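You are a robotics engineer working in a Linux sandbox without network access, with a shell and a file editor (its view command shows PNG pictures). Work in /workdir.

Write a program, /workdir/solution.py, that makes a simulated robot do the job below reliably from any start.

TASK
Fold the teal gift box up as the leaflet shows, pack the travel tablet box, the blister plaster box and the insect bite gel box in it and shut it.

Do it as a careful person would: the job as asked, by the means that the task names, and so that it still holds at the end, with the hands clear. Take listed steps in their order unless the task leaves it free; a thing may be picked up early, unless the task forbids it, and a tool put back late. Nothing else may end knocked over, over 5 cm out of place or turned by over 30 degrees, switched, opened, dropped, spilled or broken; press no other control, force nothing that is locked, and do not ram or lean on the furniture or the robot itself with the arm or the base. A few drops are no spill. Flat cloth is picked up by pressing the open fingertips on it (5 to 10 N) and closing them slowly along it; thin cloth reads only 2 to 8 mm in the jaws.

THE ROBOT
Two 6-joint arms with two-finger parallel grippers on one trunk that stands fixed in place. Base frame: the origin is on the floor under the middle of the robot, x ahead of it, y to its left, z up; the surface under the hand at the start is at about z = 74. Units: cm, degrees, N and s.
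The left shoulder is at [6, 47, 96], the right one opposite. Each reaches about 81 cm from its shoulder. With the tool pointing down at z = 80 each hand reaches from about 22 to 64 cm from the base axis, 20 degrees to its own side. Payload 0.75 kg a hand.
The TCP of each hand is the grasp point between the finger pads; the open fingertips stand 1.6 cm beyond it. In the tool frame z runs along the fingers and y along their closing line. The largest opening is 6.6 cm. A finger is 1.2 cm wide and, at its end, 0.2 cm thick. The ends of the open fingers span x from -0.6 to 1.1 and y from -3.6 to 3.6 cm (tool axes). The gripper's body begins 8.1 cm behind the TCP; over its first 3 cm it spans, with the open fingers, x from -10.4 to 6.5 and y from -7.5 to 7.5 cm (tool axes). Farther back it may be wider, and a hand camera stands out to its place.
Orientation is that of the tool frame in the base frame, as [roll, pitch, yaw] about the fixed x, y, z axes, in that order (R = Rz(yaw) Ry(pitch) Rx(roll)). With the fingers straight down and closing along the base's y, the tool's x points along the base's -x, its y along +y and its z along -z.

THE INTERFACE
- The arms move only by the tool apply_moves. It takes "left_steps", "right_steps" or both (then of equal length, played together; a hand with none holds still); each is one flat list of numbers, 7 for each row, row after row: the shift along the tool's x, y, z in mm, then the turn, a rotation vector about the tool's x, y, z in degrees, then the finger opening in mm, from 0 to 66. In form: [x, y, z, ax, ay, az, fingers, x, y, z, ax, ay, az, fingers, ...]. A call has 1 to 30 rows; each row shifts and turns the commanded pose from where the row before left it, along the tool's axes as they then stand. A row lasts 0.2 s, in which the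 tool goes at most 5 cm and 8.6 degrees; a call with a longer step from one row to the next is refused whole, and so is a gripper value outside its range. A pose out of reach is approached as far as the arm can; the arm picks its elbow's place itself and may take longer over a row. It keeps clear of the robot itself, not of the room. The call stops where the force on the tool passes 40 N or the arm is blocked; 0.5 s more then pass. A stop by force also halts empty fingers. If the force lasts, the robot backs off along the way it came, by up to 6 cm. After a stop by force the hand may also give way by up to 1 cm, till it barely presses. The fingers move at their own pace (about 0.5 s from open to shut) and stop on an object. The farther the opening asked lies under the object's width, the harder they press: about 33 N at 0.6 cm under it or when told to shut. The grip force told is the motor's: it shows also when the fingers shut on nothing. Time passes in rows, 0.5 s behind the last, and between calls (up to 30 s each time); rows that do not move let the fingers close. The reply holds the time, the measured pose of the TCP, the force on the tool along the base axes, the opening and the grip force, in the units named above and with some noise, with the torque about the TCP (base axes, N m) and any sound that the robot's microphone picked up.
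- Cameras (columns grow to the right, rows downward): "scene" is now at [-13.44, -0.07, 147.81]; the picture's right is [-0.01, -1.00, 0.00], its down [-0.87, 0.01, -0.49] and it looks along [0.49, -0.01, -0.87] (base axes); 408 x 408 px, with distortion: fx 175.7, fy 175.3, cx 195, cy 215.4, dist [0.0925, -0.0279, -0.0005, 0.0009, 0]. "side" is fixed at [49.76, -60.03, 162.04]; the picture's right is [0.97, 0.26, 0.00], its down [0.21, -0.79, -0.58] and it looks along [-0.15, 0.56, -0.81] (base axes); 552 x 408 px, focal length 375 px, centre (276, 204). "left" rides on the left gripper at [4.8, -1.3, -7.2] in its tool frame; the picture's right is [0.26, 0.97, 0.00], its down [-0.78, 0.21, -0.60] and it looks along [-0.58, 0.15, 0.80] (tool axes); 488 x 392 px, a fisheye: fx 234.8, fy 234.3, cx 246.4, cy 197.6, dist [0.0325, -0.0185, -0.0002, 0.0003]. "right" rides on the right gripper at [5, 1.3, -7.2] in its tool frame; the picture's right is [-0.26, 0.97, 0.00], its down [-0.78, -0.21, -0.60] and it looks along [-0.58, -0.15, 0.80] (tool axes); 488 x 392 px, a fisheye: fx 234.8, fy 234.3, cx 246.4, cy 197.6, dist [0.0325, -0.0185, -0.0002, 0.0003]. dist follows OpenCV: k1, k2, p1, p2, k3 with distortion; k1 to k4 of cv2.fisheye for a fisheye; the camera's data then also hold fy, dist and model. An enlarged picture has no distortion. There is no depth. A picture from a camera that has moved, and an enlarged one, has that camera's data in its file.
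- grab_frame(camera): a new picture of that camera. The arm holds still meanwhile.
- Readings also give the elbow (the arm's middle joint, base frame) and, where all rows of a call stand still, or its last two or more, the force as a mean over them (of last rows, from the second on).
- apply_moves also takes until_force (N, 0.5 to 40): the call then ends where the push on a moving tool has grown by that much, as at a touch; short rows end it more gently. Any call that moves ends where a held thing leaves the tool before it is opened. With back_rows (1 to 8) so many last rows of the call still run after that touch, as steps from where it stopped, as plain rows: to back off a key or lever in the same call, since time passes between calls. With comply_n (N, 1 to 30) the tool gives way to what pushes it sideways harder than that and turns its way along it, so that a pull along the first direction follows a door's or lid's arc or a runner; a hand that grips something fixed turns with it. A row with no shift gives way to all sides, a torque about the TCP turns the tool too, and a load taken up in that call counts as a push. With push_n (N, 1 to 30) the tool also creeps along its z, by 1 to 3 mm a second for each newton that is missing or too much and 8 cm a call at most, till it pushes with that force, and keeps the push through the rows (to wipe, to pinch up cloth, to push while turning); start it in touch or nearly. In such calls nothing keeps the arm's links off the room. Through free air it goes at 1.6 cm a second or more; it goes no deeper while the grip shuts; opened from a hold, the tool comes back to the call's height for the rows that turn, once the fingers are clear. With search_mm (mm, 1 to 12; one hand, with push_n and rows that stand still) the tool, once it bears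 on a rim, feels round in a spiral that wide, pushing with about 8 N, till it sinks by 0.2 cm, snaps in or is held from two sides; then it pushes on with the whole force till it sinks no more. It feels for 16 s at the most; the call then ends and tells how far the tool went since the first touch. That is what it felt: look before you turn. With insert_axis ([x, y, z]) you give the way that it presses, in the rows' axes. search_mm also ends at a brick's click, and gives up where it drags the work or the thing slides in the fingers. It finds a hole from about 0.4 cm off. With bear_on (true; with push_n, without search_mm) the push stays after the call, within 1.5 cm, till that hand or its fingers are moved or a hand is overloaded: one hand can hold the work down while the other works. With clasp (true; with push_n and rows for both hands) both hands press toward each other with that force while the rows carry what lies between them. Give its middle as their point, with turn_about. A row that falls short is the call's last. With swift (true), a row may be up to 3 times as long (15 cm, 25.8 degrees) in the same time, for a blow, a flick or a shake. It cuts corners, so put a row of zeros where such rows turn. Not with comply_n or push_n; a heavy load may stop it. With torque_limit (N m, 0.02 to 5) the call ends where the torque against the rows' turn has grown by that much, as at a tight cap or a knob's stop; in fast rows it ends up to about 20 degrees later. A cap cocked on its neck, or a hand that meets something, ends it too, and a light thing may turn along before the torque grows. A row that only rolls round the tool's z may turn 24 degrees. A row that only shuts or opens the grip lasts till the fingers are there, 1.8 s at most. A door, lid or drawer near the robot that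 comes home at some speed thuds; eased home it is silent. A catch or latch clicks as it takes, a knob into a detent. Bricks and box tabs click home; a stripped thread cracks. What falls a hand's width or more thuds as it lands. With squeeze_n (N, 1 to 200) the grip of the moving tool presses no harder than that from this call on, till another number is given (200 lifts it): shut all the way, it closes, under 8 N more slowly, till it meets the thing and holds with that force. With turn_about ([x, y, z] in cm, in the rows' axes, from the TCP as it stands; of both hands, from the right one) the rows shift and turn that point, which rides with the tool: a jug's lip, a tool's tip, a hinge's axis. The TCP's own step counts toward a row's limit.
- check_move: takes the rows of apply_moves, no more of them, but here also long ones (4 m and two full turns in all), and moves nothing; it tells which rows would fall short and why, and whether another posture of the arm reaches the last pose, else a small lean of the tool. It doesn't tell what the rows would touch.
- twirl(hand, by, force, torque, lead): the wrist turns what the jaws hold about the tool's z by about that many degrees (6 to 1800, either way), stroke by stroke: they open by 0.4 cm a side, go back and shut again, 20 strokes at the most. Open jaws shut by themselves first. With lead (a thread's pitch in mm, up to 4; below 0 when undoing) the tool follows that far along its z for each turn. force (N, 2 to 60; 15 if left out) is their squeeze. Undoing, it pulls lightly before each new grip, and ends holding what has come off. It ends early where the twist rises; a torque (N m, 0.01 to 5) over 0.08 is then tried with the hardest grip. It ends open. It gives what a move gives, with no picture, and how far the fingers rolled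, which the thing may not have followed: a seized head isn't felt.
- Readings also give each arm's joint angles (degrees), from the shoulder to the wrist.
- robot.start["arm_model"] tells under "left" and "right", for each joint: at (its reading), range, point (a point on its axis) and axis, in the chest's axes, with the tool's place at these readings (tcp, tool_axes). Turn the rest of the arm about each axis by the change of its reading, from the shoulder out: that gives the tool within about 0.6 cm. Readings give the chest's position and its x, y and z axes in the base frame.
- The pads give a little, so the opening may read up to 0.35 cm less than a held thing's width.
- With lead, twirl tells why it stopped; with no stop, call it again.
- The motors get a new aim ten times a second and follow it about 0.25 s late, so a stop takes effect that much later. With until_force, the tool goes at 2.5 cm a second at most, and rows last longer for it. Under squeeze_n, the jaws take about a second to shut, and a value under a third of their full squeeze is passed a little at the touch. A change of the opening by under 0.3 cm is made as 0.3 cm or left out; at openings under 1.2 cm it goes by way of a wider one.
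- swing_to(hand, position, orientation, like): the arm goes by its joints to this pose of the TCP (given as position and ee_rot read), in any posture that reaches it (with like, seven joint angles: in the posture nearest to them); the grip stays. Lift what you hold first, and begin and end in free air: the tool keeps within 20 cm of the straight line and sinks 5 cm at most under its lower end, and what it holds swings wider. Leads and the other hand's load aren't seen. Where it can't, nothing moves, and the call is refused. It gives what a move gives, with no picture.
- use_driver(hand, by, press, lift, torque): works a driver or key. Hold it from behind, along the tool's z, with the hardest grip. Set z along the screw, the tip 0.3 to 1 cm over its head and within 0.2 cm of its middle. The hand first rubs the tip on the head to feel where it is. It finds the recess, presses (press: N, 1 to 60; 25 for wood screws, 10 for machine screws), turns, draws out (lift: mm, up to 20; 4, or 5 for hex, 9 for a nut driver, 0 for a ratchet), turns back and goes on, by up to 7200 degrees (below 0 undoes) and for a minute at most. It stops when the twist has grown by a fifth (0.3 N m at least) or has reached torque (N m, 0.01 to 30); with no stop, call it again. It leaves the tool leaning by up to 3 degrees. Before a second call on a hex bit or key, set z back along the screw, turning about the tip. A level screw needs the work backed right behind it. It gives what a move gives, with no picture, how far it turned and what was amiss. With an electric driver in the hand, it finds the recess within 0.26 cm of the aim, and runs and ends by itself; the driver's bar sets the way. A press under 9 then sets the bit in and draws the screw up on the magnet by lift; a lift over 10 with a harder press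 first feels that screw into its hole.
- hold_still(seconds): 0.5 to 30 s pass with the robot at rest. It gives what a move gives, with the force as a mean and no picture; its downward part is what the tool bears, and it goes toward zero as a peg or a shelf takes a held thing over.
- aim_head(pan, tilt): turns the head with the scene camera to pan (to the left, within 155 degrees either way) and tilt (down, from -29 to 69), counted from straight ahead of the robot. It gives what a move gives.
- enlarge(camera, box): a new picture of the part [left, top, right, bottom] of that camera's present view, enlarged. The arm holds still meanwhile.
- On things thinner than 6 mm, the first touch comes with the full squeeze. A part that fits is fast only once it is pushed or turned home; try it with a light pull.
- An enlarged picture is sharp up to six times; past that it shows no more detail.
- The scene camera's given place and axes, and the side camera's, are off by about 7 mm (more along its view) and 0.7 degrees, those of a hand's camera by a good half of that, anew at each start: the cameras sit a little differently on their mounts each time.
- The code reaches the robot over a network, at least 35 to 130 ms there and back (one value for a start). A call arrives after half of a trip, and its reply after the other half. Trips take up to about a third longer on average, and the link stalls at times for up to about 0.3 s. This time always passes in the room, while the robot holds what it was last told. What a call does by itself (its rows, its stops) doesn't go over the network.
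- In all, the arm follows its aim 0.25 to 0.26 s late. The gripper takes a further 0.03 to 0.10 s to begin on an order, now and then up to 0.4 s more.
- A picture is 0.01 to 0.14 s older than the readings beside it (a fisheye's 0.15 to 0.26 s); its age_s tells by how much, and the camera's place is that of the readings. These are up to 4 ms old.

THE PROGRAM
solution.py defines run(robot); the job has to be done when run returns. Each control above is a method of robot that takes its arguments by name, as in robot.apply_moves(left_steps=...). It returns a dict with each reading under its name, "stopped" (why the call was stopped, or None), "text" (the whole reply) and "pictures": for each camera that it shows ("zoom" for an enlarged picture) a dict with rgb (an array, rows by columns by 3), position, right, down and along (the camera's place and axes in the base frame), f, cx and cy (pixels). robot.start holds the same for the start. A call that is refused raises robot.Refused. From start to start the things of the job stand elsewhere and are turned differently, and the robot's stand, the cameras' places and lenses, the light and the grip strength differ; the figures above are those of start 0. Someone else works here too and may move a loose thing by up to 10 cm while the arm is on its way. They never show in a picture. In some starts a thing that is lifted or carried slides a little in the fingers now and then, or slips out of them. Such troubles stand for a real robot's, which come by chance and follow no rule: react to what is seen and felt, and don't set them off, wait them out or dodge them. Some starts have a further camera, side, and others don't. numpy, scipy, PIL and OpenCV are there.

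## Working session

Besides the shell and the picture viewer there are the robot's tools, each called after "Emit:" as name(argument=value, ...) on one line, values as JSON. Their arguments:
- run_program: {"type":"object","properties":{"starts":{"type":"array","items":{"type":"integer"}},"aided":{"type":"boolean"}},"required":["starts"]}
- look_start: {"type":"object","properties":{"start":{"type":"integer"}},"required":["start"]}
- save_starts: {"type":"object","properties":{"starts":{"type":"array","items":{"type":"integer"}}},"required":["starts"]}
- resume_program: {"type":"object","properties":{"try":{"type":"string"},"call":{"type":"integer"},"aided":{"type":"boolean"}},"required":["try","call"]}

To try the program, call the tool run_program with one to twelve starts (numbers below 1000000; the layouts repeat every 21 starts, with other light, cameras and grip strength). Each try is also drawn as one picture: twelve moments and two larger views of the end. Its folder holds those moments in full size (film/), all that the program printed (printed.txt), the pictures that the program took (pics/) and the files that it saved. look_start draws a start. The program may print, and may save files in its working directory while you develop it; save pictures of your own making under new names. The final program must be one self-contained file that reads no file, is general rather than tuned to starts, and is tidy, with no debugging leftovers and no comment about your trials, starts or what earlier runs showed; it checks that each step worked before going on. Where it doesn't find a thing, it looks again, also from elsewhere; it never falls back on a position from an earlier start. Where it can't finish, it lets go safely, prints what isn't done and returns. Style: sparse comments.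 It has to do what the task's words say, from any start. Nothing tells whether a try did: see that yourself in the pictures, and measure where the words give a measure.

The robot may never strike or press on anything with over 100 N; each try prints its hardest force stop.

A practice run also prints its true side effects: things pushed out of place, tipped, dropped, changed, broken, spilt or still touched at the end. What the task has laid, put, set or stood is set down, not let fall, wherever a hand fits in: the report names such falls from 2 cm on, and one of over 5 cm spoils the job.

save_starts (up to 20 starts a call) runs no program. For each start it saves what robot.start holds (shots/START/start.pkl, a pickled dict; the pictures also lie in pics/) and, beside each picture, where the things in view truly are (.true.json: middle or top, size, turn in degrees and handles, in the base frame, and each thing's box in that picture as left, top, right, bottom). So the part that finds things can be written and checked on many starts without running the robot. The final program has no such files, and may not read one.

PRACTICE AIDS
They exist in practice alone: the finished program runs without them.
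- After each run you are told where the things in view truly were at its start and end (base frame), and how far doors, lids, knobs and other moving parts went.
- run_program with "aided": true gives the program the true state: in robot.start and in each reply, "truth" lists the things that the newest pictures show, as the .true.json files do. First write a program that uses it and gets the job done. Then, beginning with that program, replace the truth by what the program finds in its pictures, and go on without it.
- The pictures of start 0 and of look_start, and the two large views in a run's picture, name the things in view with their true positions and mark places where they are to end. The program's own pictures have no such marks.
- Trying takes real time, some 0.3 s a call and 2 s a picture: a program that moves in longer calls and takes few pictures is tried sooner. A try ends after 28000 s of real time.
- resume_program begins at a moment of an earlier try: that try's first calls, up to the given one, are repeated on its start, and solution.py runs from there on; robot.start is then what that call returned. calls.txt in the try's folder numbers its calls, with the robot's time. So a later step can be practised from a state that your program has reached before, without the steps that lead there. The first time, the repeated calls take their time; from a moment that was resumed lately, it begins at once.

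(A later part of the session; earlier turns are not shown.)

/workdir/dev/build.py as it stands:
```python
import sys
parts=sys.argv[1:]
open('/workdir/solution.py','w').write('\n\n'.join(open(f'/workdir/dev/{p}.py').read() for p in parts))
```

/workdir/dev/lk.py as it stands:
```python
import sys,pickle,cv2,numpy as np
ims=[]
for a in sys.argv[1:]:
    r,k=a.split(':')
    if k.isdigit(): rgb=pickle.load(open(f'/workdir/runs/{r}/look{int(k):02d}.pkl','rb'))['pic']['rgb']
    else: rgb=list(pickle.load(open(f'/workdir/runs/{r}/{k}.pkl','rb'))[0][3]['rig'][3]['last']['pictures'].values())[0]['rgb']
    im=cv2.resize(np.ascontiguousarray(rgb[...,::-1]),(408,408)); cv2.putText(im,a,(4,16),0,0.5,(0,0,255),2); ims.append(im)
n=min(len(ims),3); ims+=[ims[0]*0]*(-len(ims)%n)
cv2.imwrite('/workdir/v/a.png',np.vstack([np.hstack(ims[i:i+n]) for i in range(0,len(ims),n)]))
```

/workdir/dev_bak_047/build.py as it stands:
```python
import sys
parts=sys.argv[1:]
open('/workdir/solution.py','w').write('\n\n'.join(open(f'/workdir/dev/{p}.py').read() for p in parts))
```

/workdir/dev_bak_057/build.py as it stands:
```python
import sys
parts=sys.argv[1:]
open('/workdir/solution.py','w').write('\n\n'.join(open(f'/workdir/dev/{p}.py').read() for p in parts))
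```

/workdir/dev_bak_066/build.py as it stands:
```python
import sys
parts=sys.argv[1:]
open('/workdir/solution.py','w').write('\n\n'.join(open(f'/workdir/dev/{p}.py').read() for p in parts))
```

View /workdir/v/a.png

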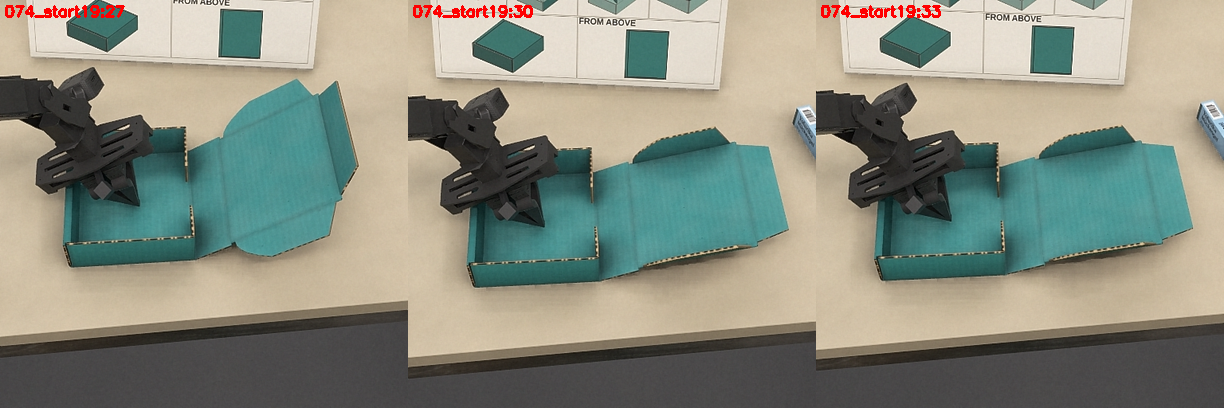

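```bash
cd /workdir && python3 dev/lk.py 074_start24:34 074_start24:36 074_start24:37 074_start25:33 074_start25:35 074_start24:49; grep CHECK runs/074_start30/log.txt; awk 'NF>4' runs/074_start30/calls.txt | head; awk 'NF>4' runs/074_start24/calls.txt | head -5; grep -h "^cartons" runs/07[234]_*/log.txt | awk -F')' 'NF==4' | cut -d')' -f1,2 | sort | uniq | tr '\n' ';' | sed 's/cartons//g'
```

```text
CHECKPOINT setup call 39
CHECKPOINT make_room call 87
CHECKPOINT centre_blank call 96
CHECKPOINT fold_sides call 187
CHECKPOINT fold_ears call 239
 (4.3 0.5 1.2 -1) (-4.9 0.5 1.1 0; (4.3 0.6 1.2 -1) (-4.9 0.5 1.1 -0; (4.6 0.4 1.2 -1) (-4.8 0.2 1.1 0; (4.6 0.7 1.2 -0) (-4.7 0.3 1.1 -0; (4.6 0.7 1.2 -1) (-4.8 1.0 1.1 1; (4.6 0.7 1.2 0) (-4.7 0.2 1.1 0; (4.6 0.7 1.2 0) (-4.7 0.3 1.1 0; (4.7 -0.2 1.2 -1) (-4.4 -0.2 1.1 -1; (4.7 0.3 1.2 -2) (-4.4 -0.2 1.1 -1; (4.7 0.4 1.2 -0) (-5.9 0.0 1.1 7; (4.7 0.4 1.2 -1) (-4.4 0.2 1.1 -0; (4.7 0.4 1.2 -1) (-4.7 0.5 1.1 -0; (4.7 0.6 1.2 -1) (-4.6 0.9 1.1 -1; (4.8 0.3 1.2 0) (-4.4 0.2 1.1 0; (4.8 0.6 1.2 -2) (-4.6 0.3 1.1 0; (4.9 0.1 1.2 -1) (-4.3 0.1 1.1 -0; (4.9 0.4 1.2 0) (-4.1 1.1 1.1 -1; (4.9 0.5 1.2 -0) (-4.3 1.1 1.1 -0; (4.9 1.2 1.2 -0) (-4.4 1.2 1.1 -0; (5.1 0.2 1.2 -0) (-4.3 0.2 1.1 -0; (5.1 0.7 1.2 -0) (-4.3 0.9 1.1 -0; (5.1 0.7 1.2 -1) (-4.2 0.6 1.1 0; (5.2 -0.0 1.2 -1) (-4.4 -0.8 1.1 1; (5.2 0.1 1.2 -1) (-4.5 -0.7 1.1 1; (5.2 0.5 1.2 -2) (-4.2 0.9 1.1 -2; (5.2 1.4 1.2 -1) (-3.9 1.0 1.1 -1; (5.3 0.6 1.2 -1) (-3.9 0.7 1.1 -0; (5.3 1.6 1.2 -1) (-4.2 1.1 1.1 0; (5.5 0.5 1.2 -1) (-3.7 0.5 1.1 -0;
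```

View /workdir/v/a.png

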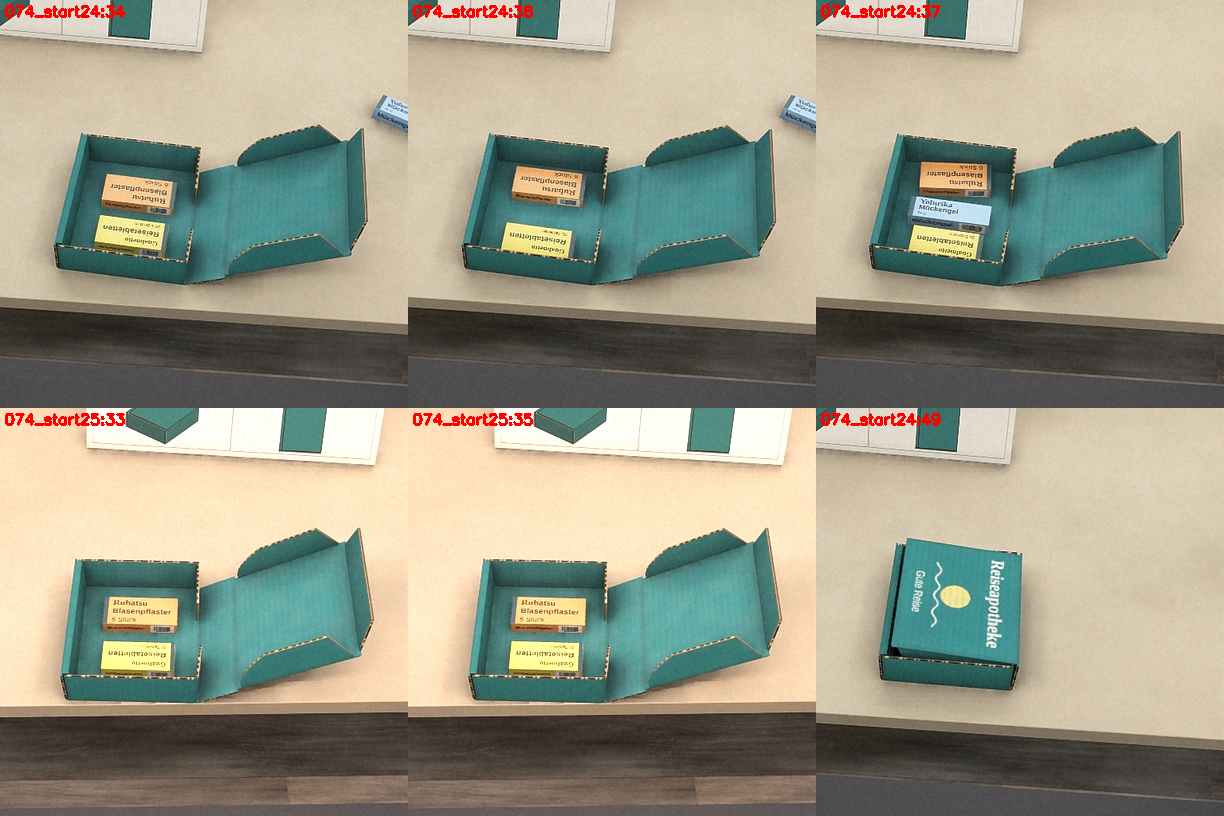

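```bash
cd /workdir && ls dev && cat b.sh && wc -l dev/*.py solution.py
```

```text
a_base.py
an1.py
an2.py
an3.py
an4.py
an5.py
an6.py
b_arm.py
build.py
c_box.py
c_eyes.py
c_find.py
c_fit.py
c_see.py
d_fold.py
d_job0.py
d_pack.py
e1.py
e2.py
e_job.py
ed.py
exp1.py
fake.py
fit0.py
h1.py
h2.py
h3.py
h4.py
h5.py
h6.py
h7.py
harness.py
kin.py
lib.py
lk.py
mont.py
off.py
p_tmp.py
t1.py
t10.py
t11.py
t12.py
t13.py
t2.py
t3.py
t4.py
t5.py
t6.py
t7.py
t8.py
t9.py
x_dbg.py
x_eyes.py
cd /workdir; python3 dev/build.py a_base b_arm c_box c_see c_find c_fit c_eyes x_dbg x_eyes d_fold d_pack e_job e2; python3 -c 'import solution'
    63 dev/a_base.py
    38 dev/an1.py
    29 dev/an2.py
    37 dev/an3.py
    18 dev/an4.py
    12 dev/an5.py
    16 dev/an6.py
   283 dev/b_arm.py
     3 dev/build.py
    75 dev/c_box.py
   154 dev/c_eyes.py
    39 dev/c_find.py
   188 dev/c_fit.py
   143 dev/c_see.py
   522 dev/d_fold.py
    25 dev/d_job0.py
    91 dev/d_pack.py
    54 dev/e1.py
     2 dev/e2.py
   258 dev/e_job.py
    11 dev/ed.py
    38 dev/exp1.py
     8 dev/fake.py
    56 dev/fit0.py
    16 dev/h1.py
    12 dev/h2.py
    34 dev/h3.py
     6 dev/h4.py
    10 dev/h5.py
    10 dev/h6.py
    29 dev/h7.py
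    67 dev/harness.py
    30 dev/kin.py
     2 dev/lib.py
     9 dev/lk.py
     7 dev/mont.py
     6 dev/off.py
    23 dev/p_tmp.py
     9 dev/t1.py
    13 dev/t10.py
    14 dev/t11.py
    12 dev/t12.py
     7 dev/t13.py
    12 dev/t2.py
     8 dev/t3.py
    29 dev/t4.py
    15 dev/t5.py
    15 dev/t6.py
    18 dev/t7.py
    12 dev/t8.py
    17 dev/t9.py
    96 dev/x_dbg.py
    53 dev/x_eyes.py
  1991 solution.py
  4745 total
```

```bash
cd /workdir && cat dev/a_base.py dev/b_arm.py
```

```text
"""Folds the teal gift box, packs the three cartons and shuts it.  Units: cm, degrees, N."""
import re

import cv2
import numpy as np
from scipy.ndimage import map_coordinates
from scipy.optimize import least_squares, minimize
from scipy.spatial.transform import Rotation

TABLE = 74.0
CARD = 0.3
X, Y, Z = np.eye(3)


class Failed(Exception):
    pass


class Stopped(Failed):
    pass


def vec(*values):
    return np.array(values, float)


def unit(v):
    v = np.asarray(v, float)
    return v / np.linalg.norm(v, axis=-1, keepdims=True)


def sin(a):
    return np.sin(np.radians(a))


def cos(a):
    return np.cos(np.radians(a))


def atan2(y, x):
    return np.degrees(np.arctan2(y, x))


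def wrap(a):
    return (a + 180) % 360 - 180


def rot(v):
    return cv2.Rodrigues(np.radians(np.asarray(v, float)))[0]


def rotvec(R):
    return Rotation.from_matrix(R).as_rotvec(degrees=True)


def tool_frame(z, x):
    z = unit(z)
    x = unit(x - z * (z @ x))
    return np.column_stack([x, np.cross(z, x), z])


def polar(radius, angle):
    return vec(radius * cos(angle), radius * sin(angle))
# ---------------------------------------------------------------- arms

JOINTS = [0, 1, 3, 4, 5, 6]
LOW = vec(-170, -100, 5, -170, -100, -170)
HIGH = vec(170, 69.5, 175, 170, 122, 170)
TIP = vec(0.55, 0, 1.6)
SAG = vec(0.2, 0.183, 0.18, 0.7, 0.4, 0.7)
FRICTION = vec(0.13, 0.5, 0.5, 0.22, 0.24, 0.2)
LOAD_FRICTION = vec(0, 0.09, 0, 0, 0, 0)
MOST_FORCE = 33


class Chain:
    """Kinematics of one arm; err holds joint zeros (6), shoulder shift (3), tilt (2) and link lengths (3)."""

    def __init__(self, shoulder, err=np.zeros(14)):
        self.sign = -np.sign(shoulder[1])
        self.zero = err[:6]
        self.origin = shoulder + err[6:9]
        self.base = rot([err[9], err[10], 0])
        self.upper = vec(5.955, 0, 30 + err[11])
        self.fore, self.hand = 30 + err[12], 19.97 + err[13]

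    def links(self, q):
        q = q + self.zero
        R, p, axes, points = self.base, self.origin, [], []
        for angle, axis, step in zip(q, [Z * self.sign, Y, Y, Z * self.sign, Y, Z * self.sign],
                                     [0 * Z, self.upper, 0 * Z, self.fore * Z, 0 * Z, self.hand * Z]):
            axes.append(R @ axis)
            points.append(p)
            R = R @ rot(axis * angle)
            p = p + R @ step
        return p, R, np.array(axes), np.array(points)

    def pose(self, q):
        return self.links(q)[:2]

    def joints(self, p, R, near=None):
        w = self.base.T @ (p - R[:, 2] * self.hand - self.origin)
        upper, reach = np.linalg.norm(self.upper), np.linalg.norm(w)
        c = (reach ** 2 - upper ** 2 - self.fore ** 2) / (2 * upper * self.fore)
        if abs(c) > 1:
            return None
        bend, offset = np.degrees(np.arccos(c)), atan2(self.upper[0], self.upper[2])
        waist = atan2(w[1], w[0])
        lift = atan2(np.hypot(w[0], w[1]), w[2]) - atan2(self.fore * sin(bend), upper + self.fore * c) - offset
        M = (self.base @ rot(Z * waist) @ rot(Y * (lift + bend + offset))).T @ R
        q = vec(waist * self.sign, lift, bend + offset, atan2(M[1, 2], M[0, 2]) * self.sign,
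                atan2(np.hypot(M[0, 2], M[1, 2]), M[2, 2]), atan2(M[2, 1], -M[2, 0]) * self.sign) - self.zero
        if near is not None:
            q = near + wrap(q - near)
        return q

    def load(self, q, force=(0, 0, 0)):
        """Joint torques (N m) from the arm's weight and from pressing with that force."""
        p, R, axes, P = self.links(q)
        masses = [(1, 0.79, P[1] + 0.68 * (P[2] - P[1])), (2, 0.73, P[2] + 0.62 * (P[4] - P[2])),
                  (4, 0.115, P[4] + 4.7 * R[:, 2]), (5, 0.6, p - 10 * R[:, 2] - 0.8 * R[:, 0])]
        torque = np.cross(axes, p + R @ TIP - P) @ np.asarray(force) * -0.01
        for link, mass, centre in masses:
            torque[:link + 1] += (np.cross(axes, centre - P)[:, 2] * -0.0981 * mass)[:link + 1]
        return torque

    def felt(self, q, torque):
        """The size of the force that the robot reckons from those motor torques."""
        p, _, axes, P = self.links(q)
        J = np.hstack([np.cross(axes, p - P) / 100, axes])
        return np.linalg.norm(np.linalg.solve(J.T @ J + 1e-4 * np.eye(6), J.T @ torque)[:3])


class Pose:
    """The point midway between the fingertips, the tool's axes, the opening and the force to press with."""

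    def __init__(self, tip, R, width, force=(0, 0, 0)):
        self.tip, self.R, self.width, self.force = np.asarray(tip, float), R, width, np.asarray(force, float)

    def moved(self, shift=(0, 0, 0), width=None, force=None):
        return Pose(self.tip + shift, self.R, self.width if width is None else width,
                    self.force if force is None else force)

    def blend(self, other, t):
        return Pose(self.tip + t * (other.tip - self.tip), self.R @ rot(t * rotvec(self.R.T @ other.R)),
                    self.width + t * (other.width - self.width), self.force + t * (other.force - self.force))


class Arm:
    """Turns true fingertip poses into commands that allow for the sag and friction of the joints."""

    def __init__(self, name, start):
        self.name = name
        self.shoulder = np.array(start['arm_model'][name]['point'][1]) + np.round(start['chest position'])
        self.nominal = self.true = Chain(self.shoulder)
        self.mount = np.zeros(6)
        self.trim = {1: np.zeros(6), -1: np.zeros(6)}
        self.read(start)
        self.command = self.q.copy()
        self.aim = self.pose()

    def read(self, reply):
        n = self.name
        self.reading = (np.array(reply[n + '_position']),
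                        Rotation.from_euler('xyz', reply[n + '_ee_rot'], degrees=True).as_matrix())
        self.q = np.array(reply[n + '_joint angles'])[JOINTS]
        fine = self.nominal.joints(*self.reading, near=self.q)
        if fine is not None and np.abs(fine - self.q).max() < 0.3:
            self.q = np.clip(fine, self.q - 0.05, self.q + 0.05)
        self.width, self.grip = reply[n + '_width'], reply[n + '_gripper_force']
        self.force = np.array(reply[n + '_contact_force'])

    def pose(self):
        p, R = self.true.pose(self.q)
        return Pose(p + R @ TIP, R, self.width)

    def solve(self, pose, near=None):
        return self.true.joints(pose.tip - pose.R @ TIP, pose.R, near)

    def reaches(self, pose, margin=0.0):
        q = self.solve(pose)
        return q is not None and bool(np.all(q > LOW + margin) and np.all(q < HIGH - margin) and q[4] > 8)

    def commands(self, poses):
        """Joint commands for a run of poses, and the way in which each joint last moves."""
        at, out, way = self.q, [], np.zeros(6)
        for pose in poses:
            q = self.solve(pose, at)
            if q is None or np.any(q < LOW - 3) or np.any(q > HIGH + 3):
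                raise Failed('a pose is out of reach of the %s arm' % self.name)
            torque = self.nominal.load(q, pose.force)
            way = np.where(np.abs(q - at) > 0.02, np.sign(q - at), way)
            band = FRICTION + LOAD_FRICTION * np.abs(torque)
            trim = np.where(way > 0, self.trim[1], np.where(way < 0, self.trim[-1], (self.trim[1] + self.trim[-1]) / 2))
            weight = self.nominal.load(q)
            effort = weight - torque + way * band / SAG
            effort *= min(1, MOST_FORCE / max(self.nominal.felt(q, effort), 1))
            out.append(np.clip(q + SAG * (effort - weight) + trim, LOW - 4, HIGH + vec(4, 0.4, 2, 4, 3, 4)))
            at = np.where(np.abs(q - at) > 0.02, q, at)
        return out, way, q

    def row(self, before, after, width):
        (p, R), (p1, R1) = self.nominal.pose(before), self.nominal.pose(after)
        return vec(*(10 * R.T @ (p1 - p)), *rotvec(R.T @ R1), 10 * np.clip(width, 0, 6.6))

    def learn(self, way, wanted, before):
        for sign in (1, -1):
            moved = (way == sign) & (sign * (self.q - before) > 0.15)
            self.trim[sign] = np.clip(self.trim[sign] + 0.5 * moved * (wanted - self.q), -0.7, 0.7)


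class Rig:
    """Both arms and the cameras."""

    def __init__(self, robot):
        self.robot = robot
        self.arms = {n: Arm(n, robot.start) for n in ('left', 'right')}
        self.last = robot.start
        self.heard = ''
        self.cameras = list(robot.start['pictures'])

    def call(self, control, **arguments):
        try:
            return self.take(getattr(self.robot, control)(**arguments))
        except self.robot.Refused as refusal:
            raise Failed(str(refusal))

    def take(self, reply):
        self.last = reply
        self.heard += ''.join(re.findall(r'heard: .*', reply['text']))
        for arm in self.arms.values():
            if arm.name + '_position' in reply:
                arm.read(reply)
        return reply

    def swing(self, arm, pose):
        q = arm.solve(pose)
        q = q - SAG * arm.nominal.load(q)
        p, R = arm.nominal.pose(q)
        angles = Rotation.from_matrix(R).as_euler('xyz', degrees=True)
        self.call('swing_to', hand=arm.name, position=p.tolist(), orientation=angles.tolist(),
                  like=np.insert(q, 2, 0).tolist())
        arm.command, arm.aim = q, pose.moved(width=arm.aim.width)

    def move(self, paths, step=2.0, learn=False, **options):
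        """Plays lists of poses (one list an arm, all of one length), at most `step` cm a row."""
        runs = {arm: [] for arm in paths}
        at = {arm: arm.aim for arm in paths}
        for goals in zip(*paths.values()):
            goals = dict(zip(paths, goals))
            size = max(max(np.linalg.norm(g.tip - at[a].tip), np.linalg.norm(rotvec(at[a].R.T @ g.R)) / 2.5,
                           np.linalg.norm(g.force - at[a].force) / 10)
                       for a, g in goals.items())
            count = max(1, int(np.ceil(size / step)))
            for arm, goal in goals.items():
                runs[arm] += [at[arm].blend(goal, (i + 1) / count) for i in range(count)]
            at = goals
        if step > 0.6:
            for arm, run in runs.items():
                end, prior = run[-1], ([arm.aim] + run)[-2]
                run[-1:] = [prior.blend(end, t) for t in (0.7, 0.93, 1)]
        plans = {arm: arm.commands(run) for arm, run in runs.items()}
        before = {arm: arm.q for arm in paths}
        self.play({arm: [(q, p.width) for q, p in zip(plans[arm][0], runs[arm])] for arm in paths}, options)
        for arm, (_, way, wanted) in plans.items():
            arm.aim = at[arm]
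            if learn:
                arm.learn(way, wanted, before[arm])

    def play(self, queue, options):
        """Sends joint commands as rows, halving those that are too long."""
        while any(queue.values()):
            rows, i = {arm: [] for arm in queue}, 0
            while i < min(30, len(next(iter(queue.values())))):
                last = {arm: todo[i - 1][0] if i else arm.command for arm, todo in queue.items()}
                row = {arm: arm.row(last[arm], *todo[i]) for arm, todo in queue.items()}
                if any(np.linalg.norm(r[:3]) > 48 or np.linalg.norm(r[3:6]) > 8.3 for r in row.values()):
                    for arm, todo in queue.items():
                        todo.insert(i, ((last[arm] + todo[i][0]) / 2, todo[i][1]))
                    continue
                for arm in queue:
                    rows[arm] += row[arm].tolist()
                i += 1
            stopped = self.call('apply_moves', **{a.name + '_steps': r for a, r in rows.items()}, **options)['stopped']
            if stopped:
                self.recover(queue, stopped, i)
                continue
            for arm, todo in queue.items():
                arm.command = todo[i - 1][0]
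                del todo[:i]

    def recover(self, queue, reason, sent):
        """A stop relaxes both arms: the idle one presses again, and a slip in the jaws does not end the move."""
        idle = {a: [(a.command, a.aim.width)] * 2 for a in self.arms.values() if a not in queue and a.aim.force.any()}
        for arm in self.arms.values():
            arm.command = arm.q - SAG * arm.nominal.load(arm.q) + (arm.trim[1] + arm.trim[-1]) / 2
        self.play(idle, {})
        row = re.search(r'row (\d+)', reason)
        for todo in queue.values():
            del todo[:min(int(row[1]) - 1 if row else sent, len(todo) - 1)]
        if 'left the tool' not in reason:
            for arm, todo in queue.items():
                arm.aim = arm.pose().moved(width=todo[0][1])
            raise Stopped(reason)

    def travel(self, *goals):
        """Goes by the joints through free air to (arm, pose) goals."""
        paths = {}
        for arm, goal in goals:
            start, end = arm.solve(arm.aim, arm.q), arm.solve(goal)
            if end is None:
                raise Failed('a pose is out of reach of the %s arm' % arm.name)
            paths[arm] = []
            for t in np.linspace(0, 1, 7)[1:-1]:
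                p, R = arm.true.pose((arm.q if start is None else start) * (1 - t) + end * t)
                pose = arm.aim.blend(goal, t)
                bent = Pose(p + R @ TIP, R, pose.width)
                bent = bent.moved(Z * max(0, pose.tip[2] - bent.tip[2]))
                paths[arm].append(bent if arm.reaches(bent) else Pose(p + R @ TIP, R, pose.width))
            paths[arm].append(goal)
        self.move(paths, 2.8, learn=True)

    def go(self, arm, *poses, step=2.0, learn=False, **options):
        self.move({arm: list(poses)}, step, learn, **options)

    def settle(self, *arms, tolerance=0.12):
        """Corrects what is left between aim and reading; for hands in free air."""
        for _ in range(3):
            off = [a for a in arms if np.linalg.norm(a.pose().tip - a.aim.tip) > tolerance]
            if not off:
                break
            self.move({a: [a.aim] * 2 for a in off}, 0.5, learn=True)

    def bear_down(self, arm, press):
        """Deepens the command of a hand that rests on something until it feels that much."""
        for _ in range(4):
            if arm.force[2] > press - 2 or np.linalg.norm(arm.force) > 29:
                break
            extra = arm.nominal.load(arm.q) - arm.nominal.load(arm.q, -1.2 * min(press - arm.force[2], 10) * Z)
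            self.play({arm: [(arm.command + SAG * extra, arm.aim.width)] * 2}, {})

    def look(self, camera):
        return self.call('grab_frame', camera=camera)['pictures'][camera]

    def enlarge(self, camera, box):
        return self.call('enlarge', camera=camera, box=[int(x) for x in box])['pictures']['zoom']
```

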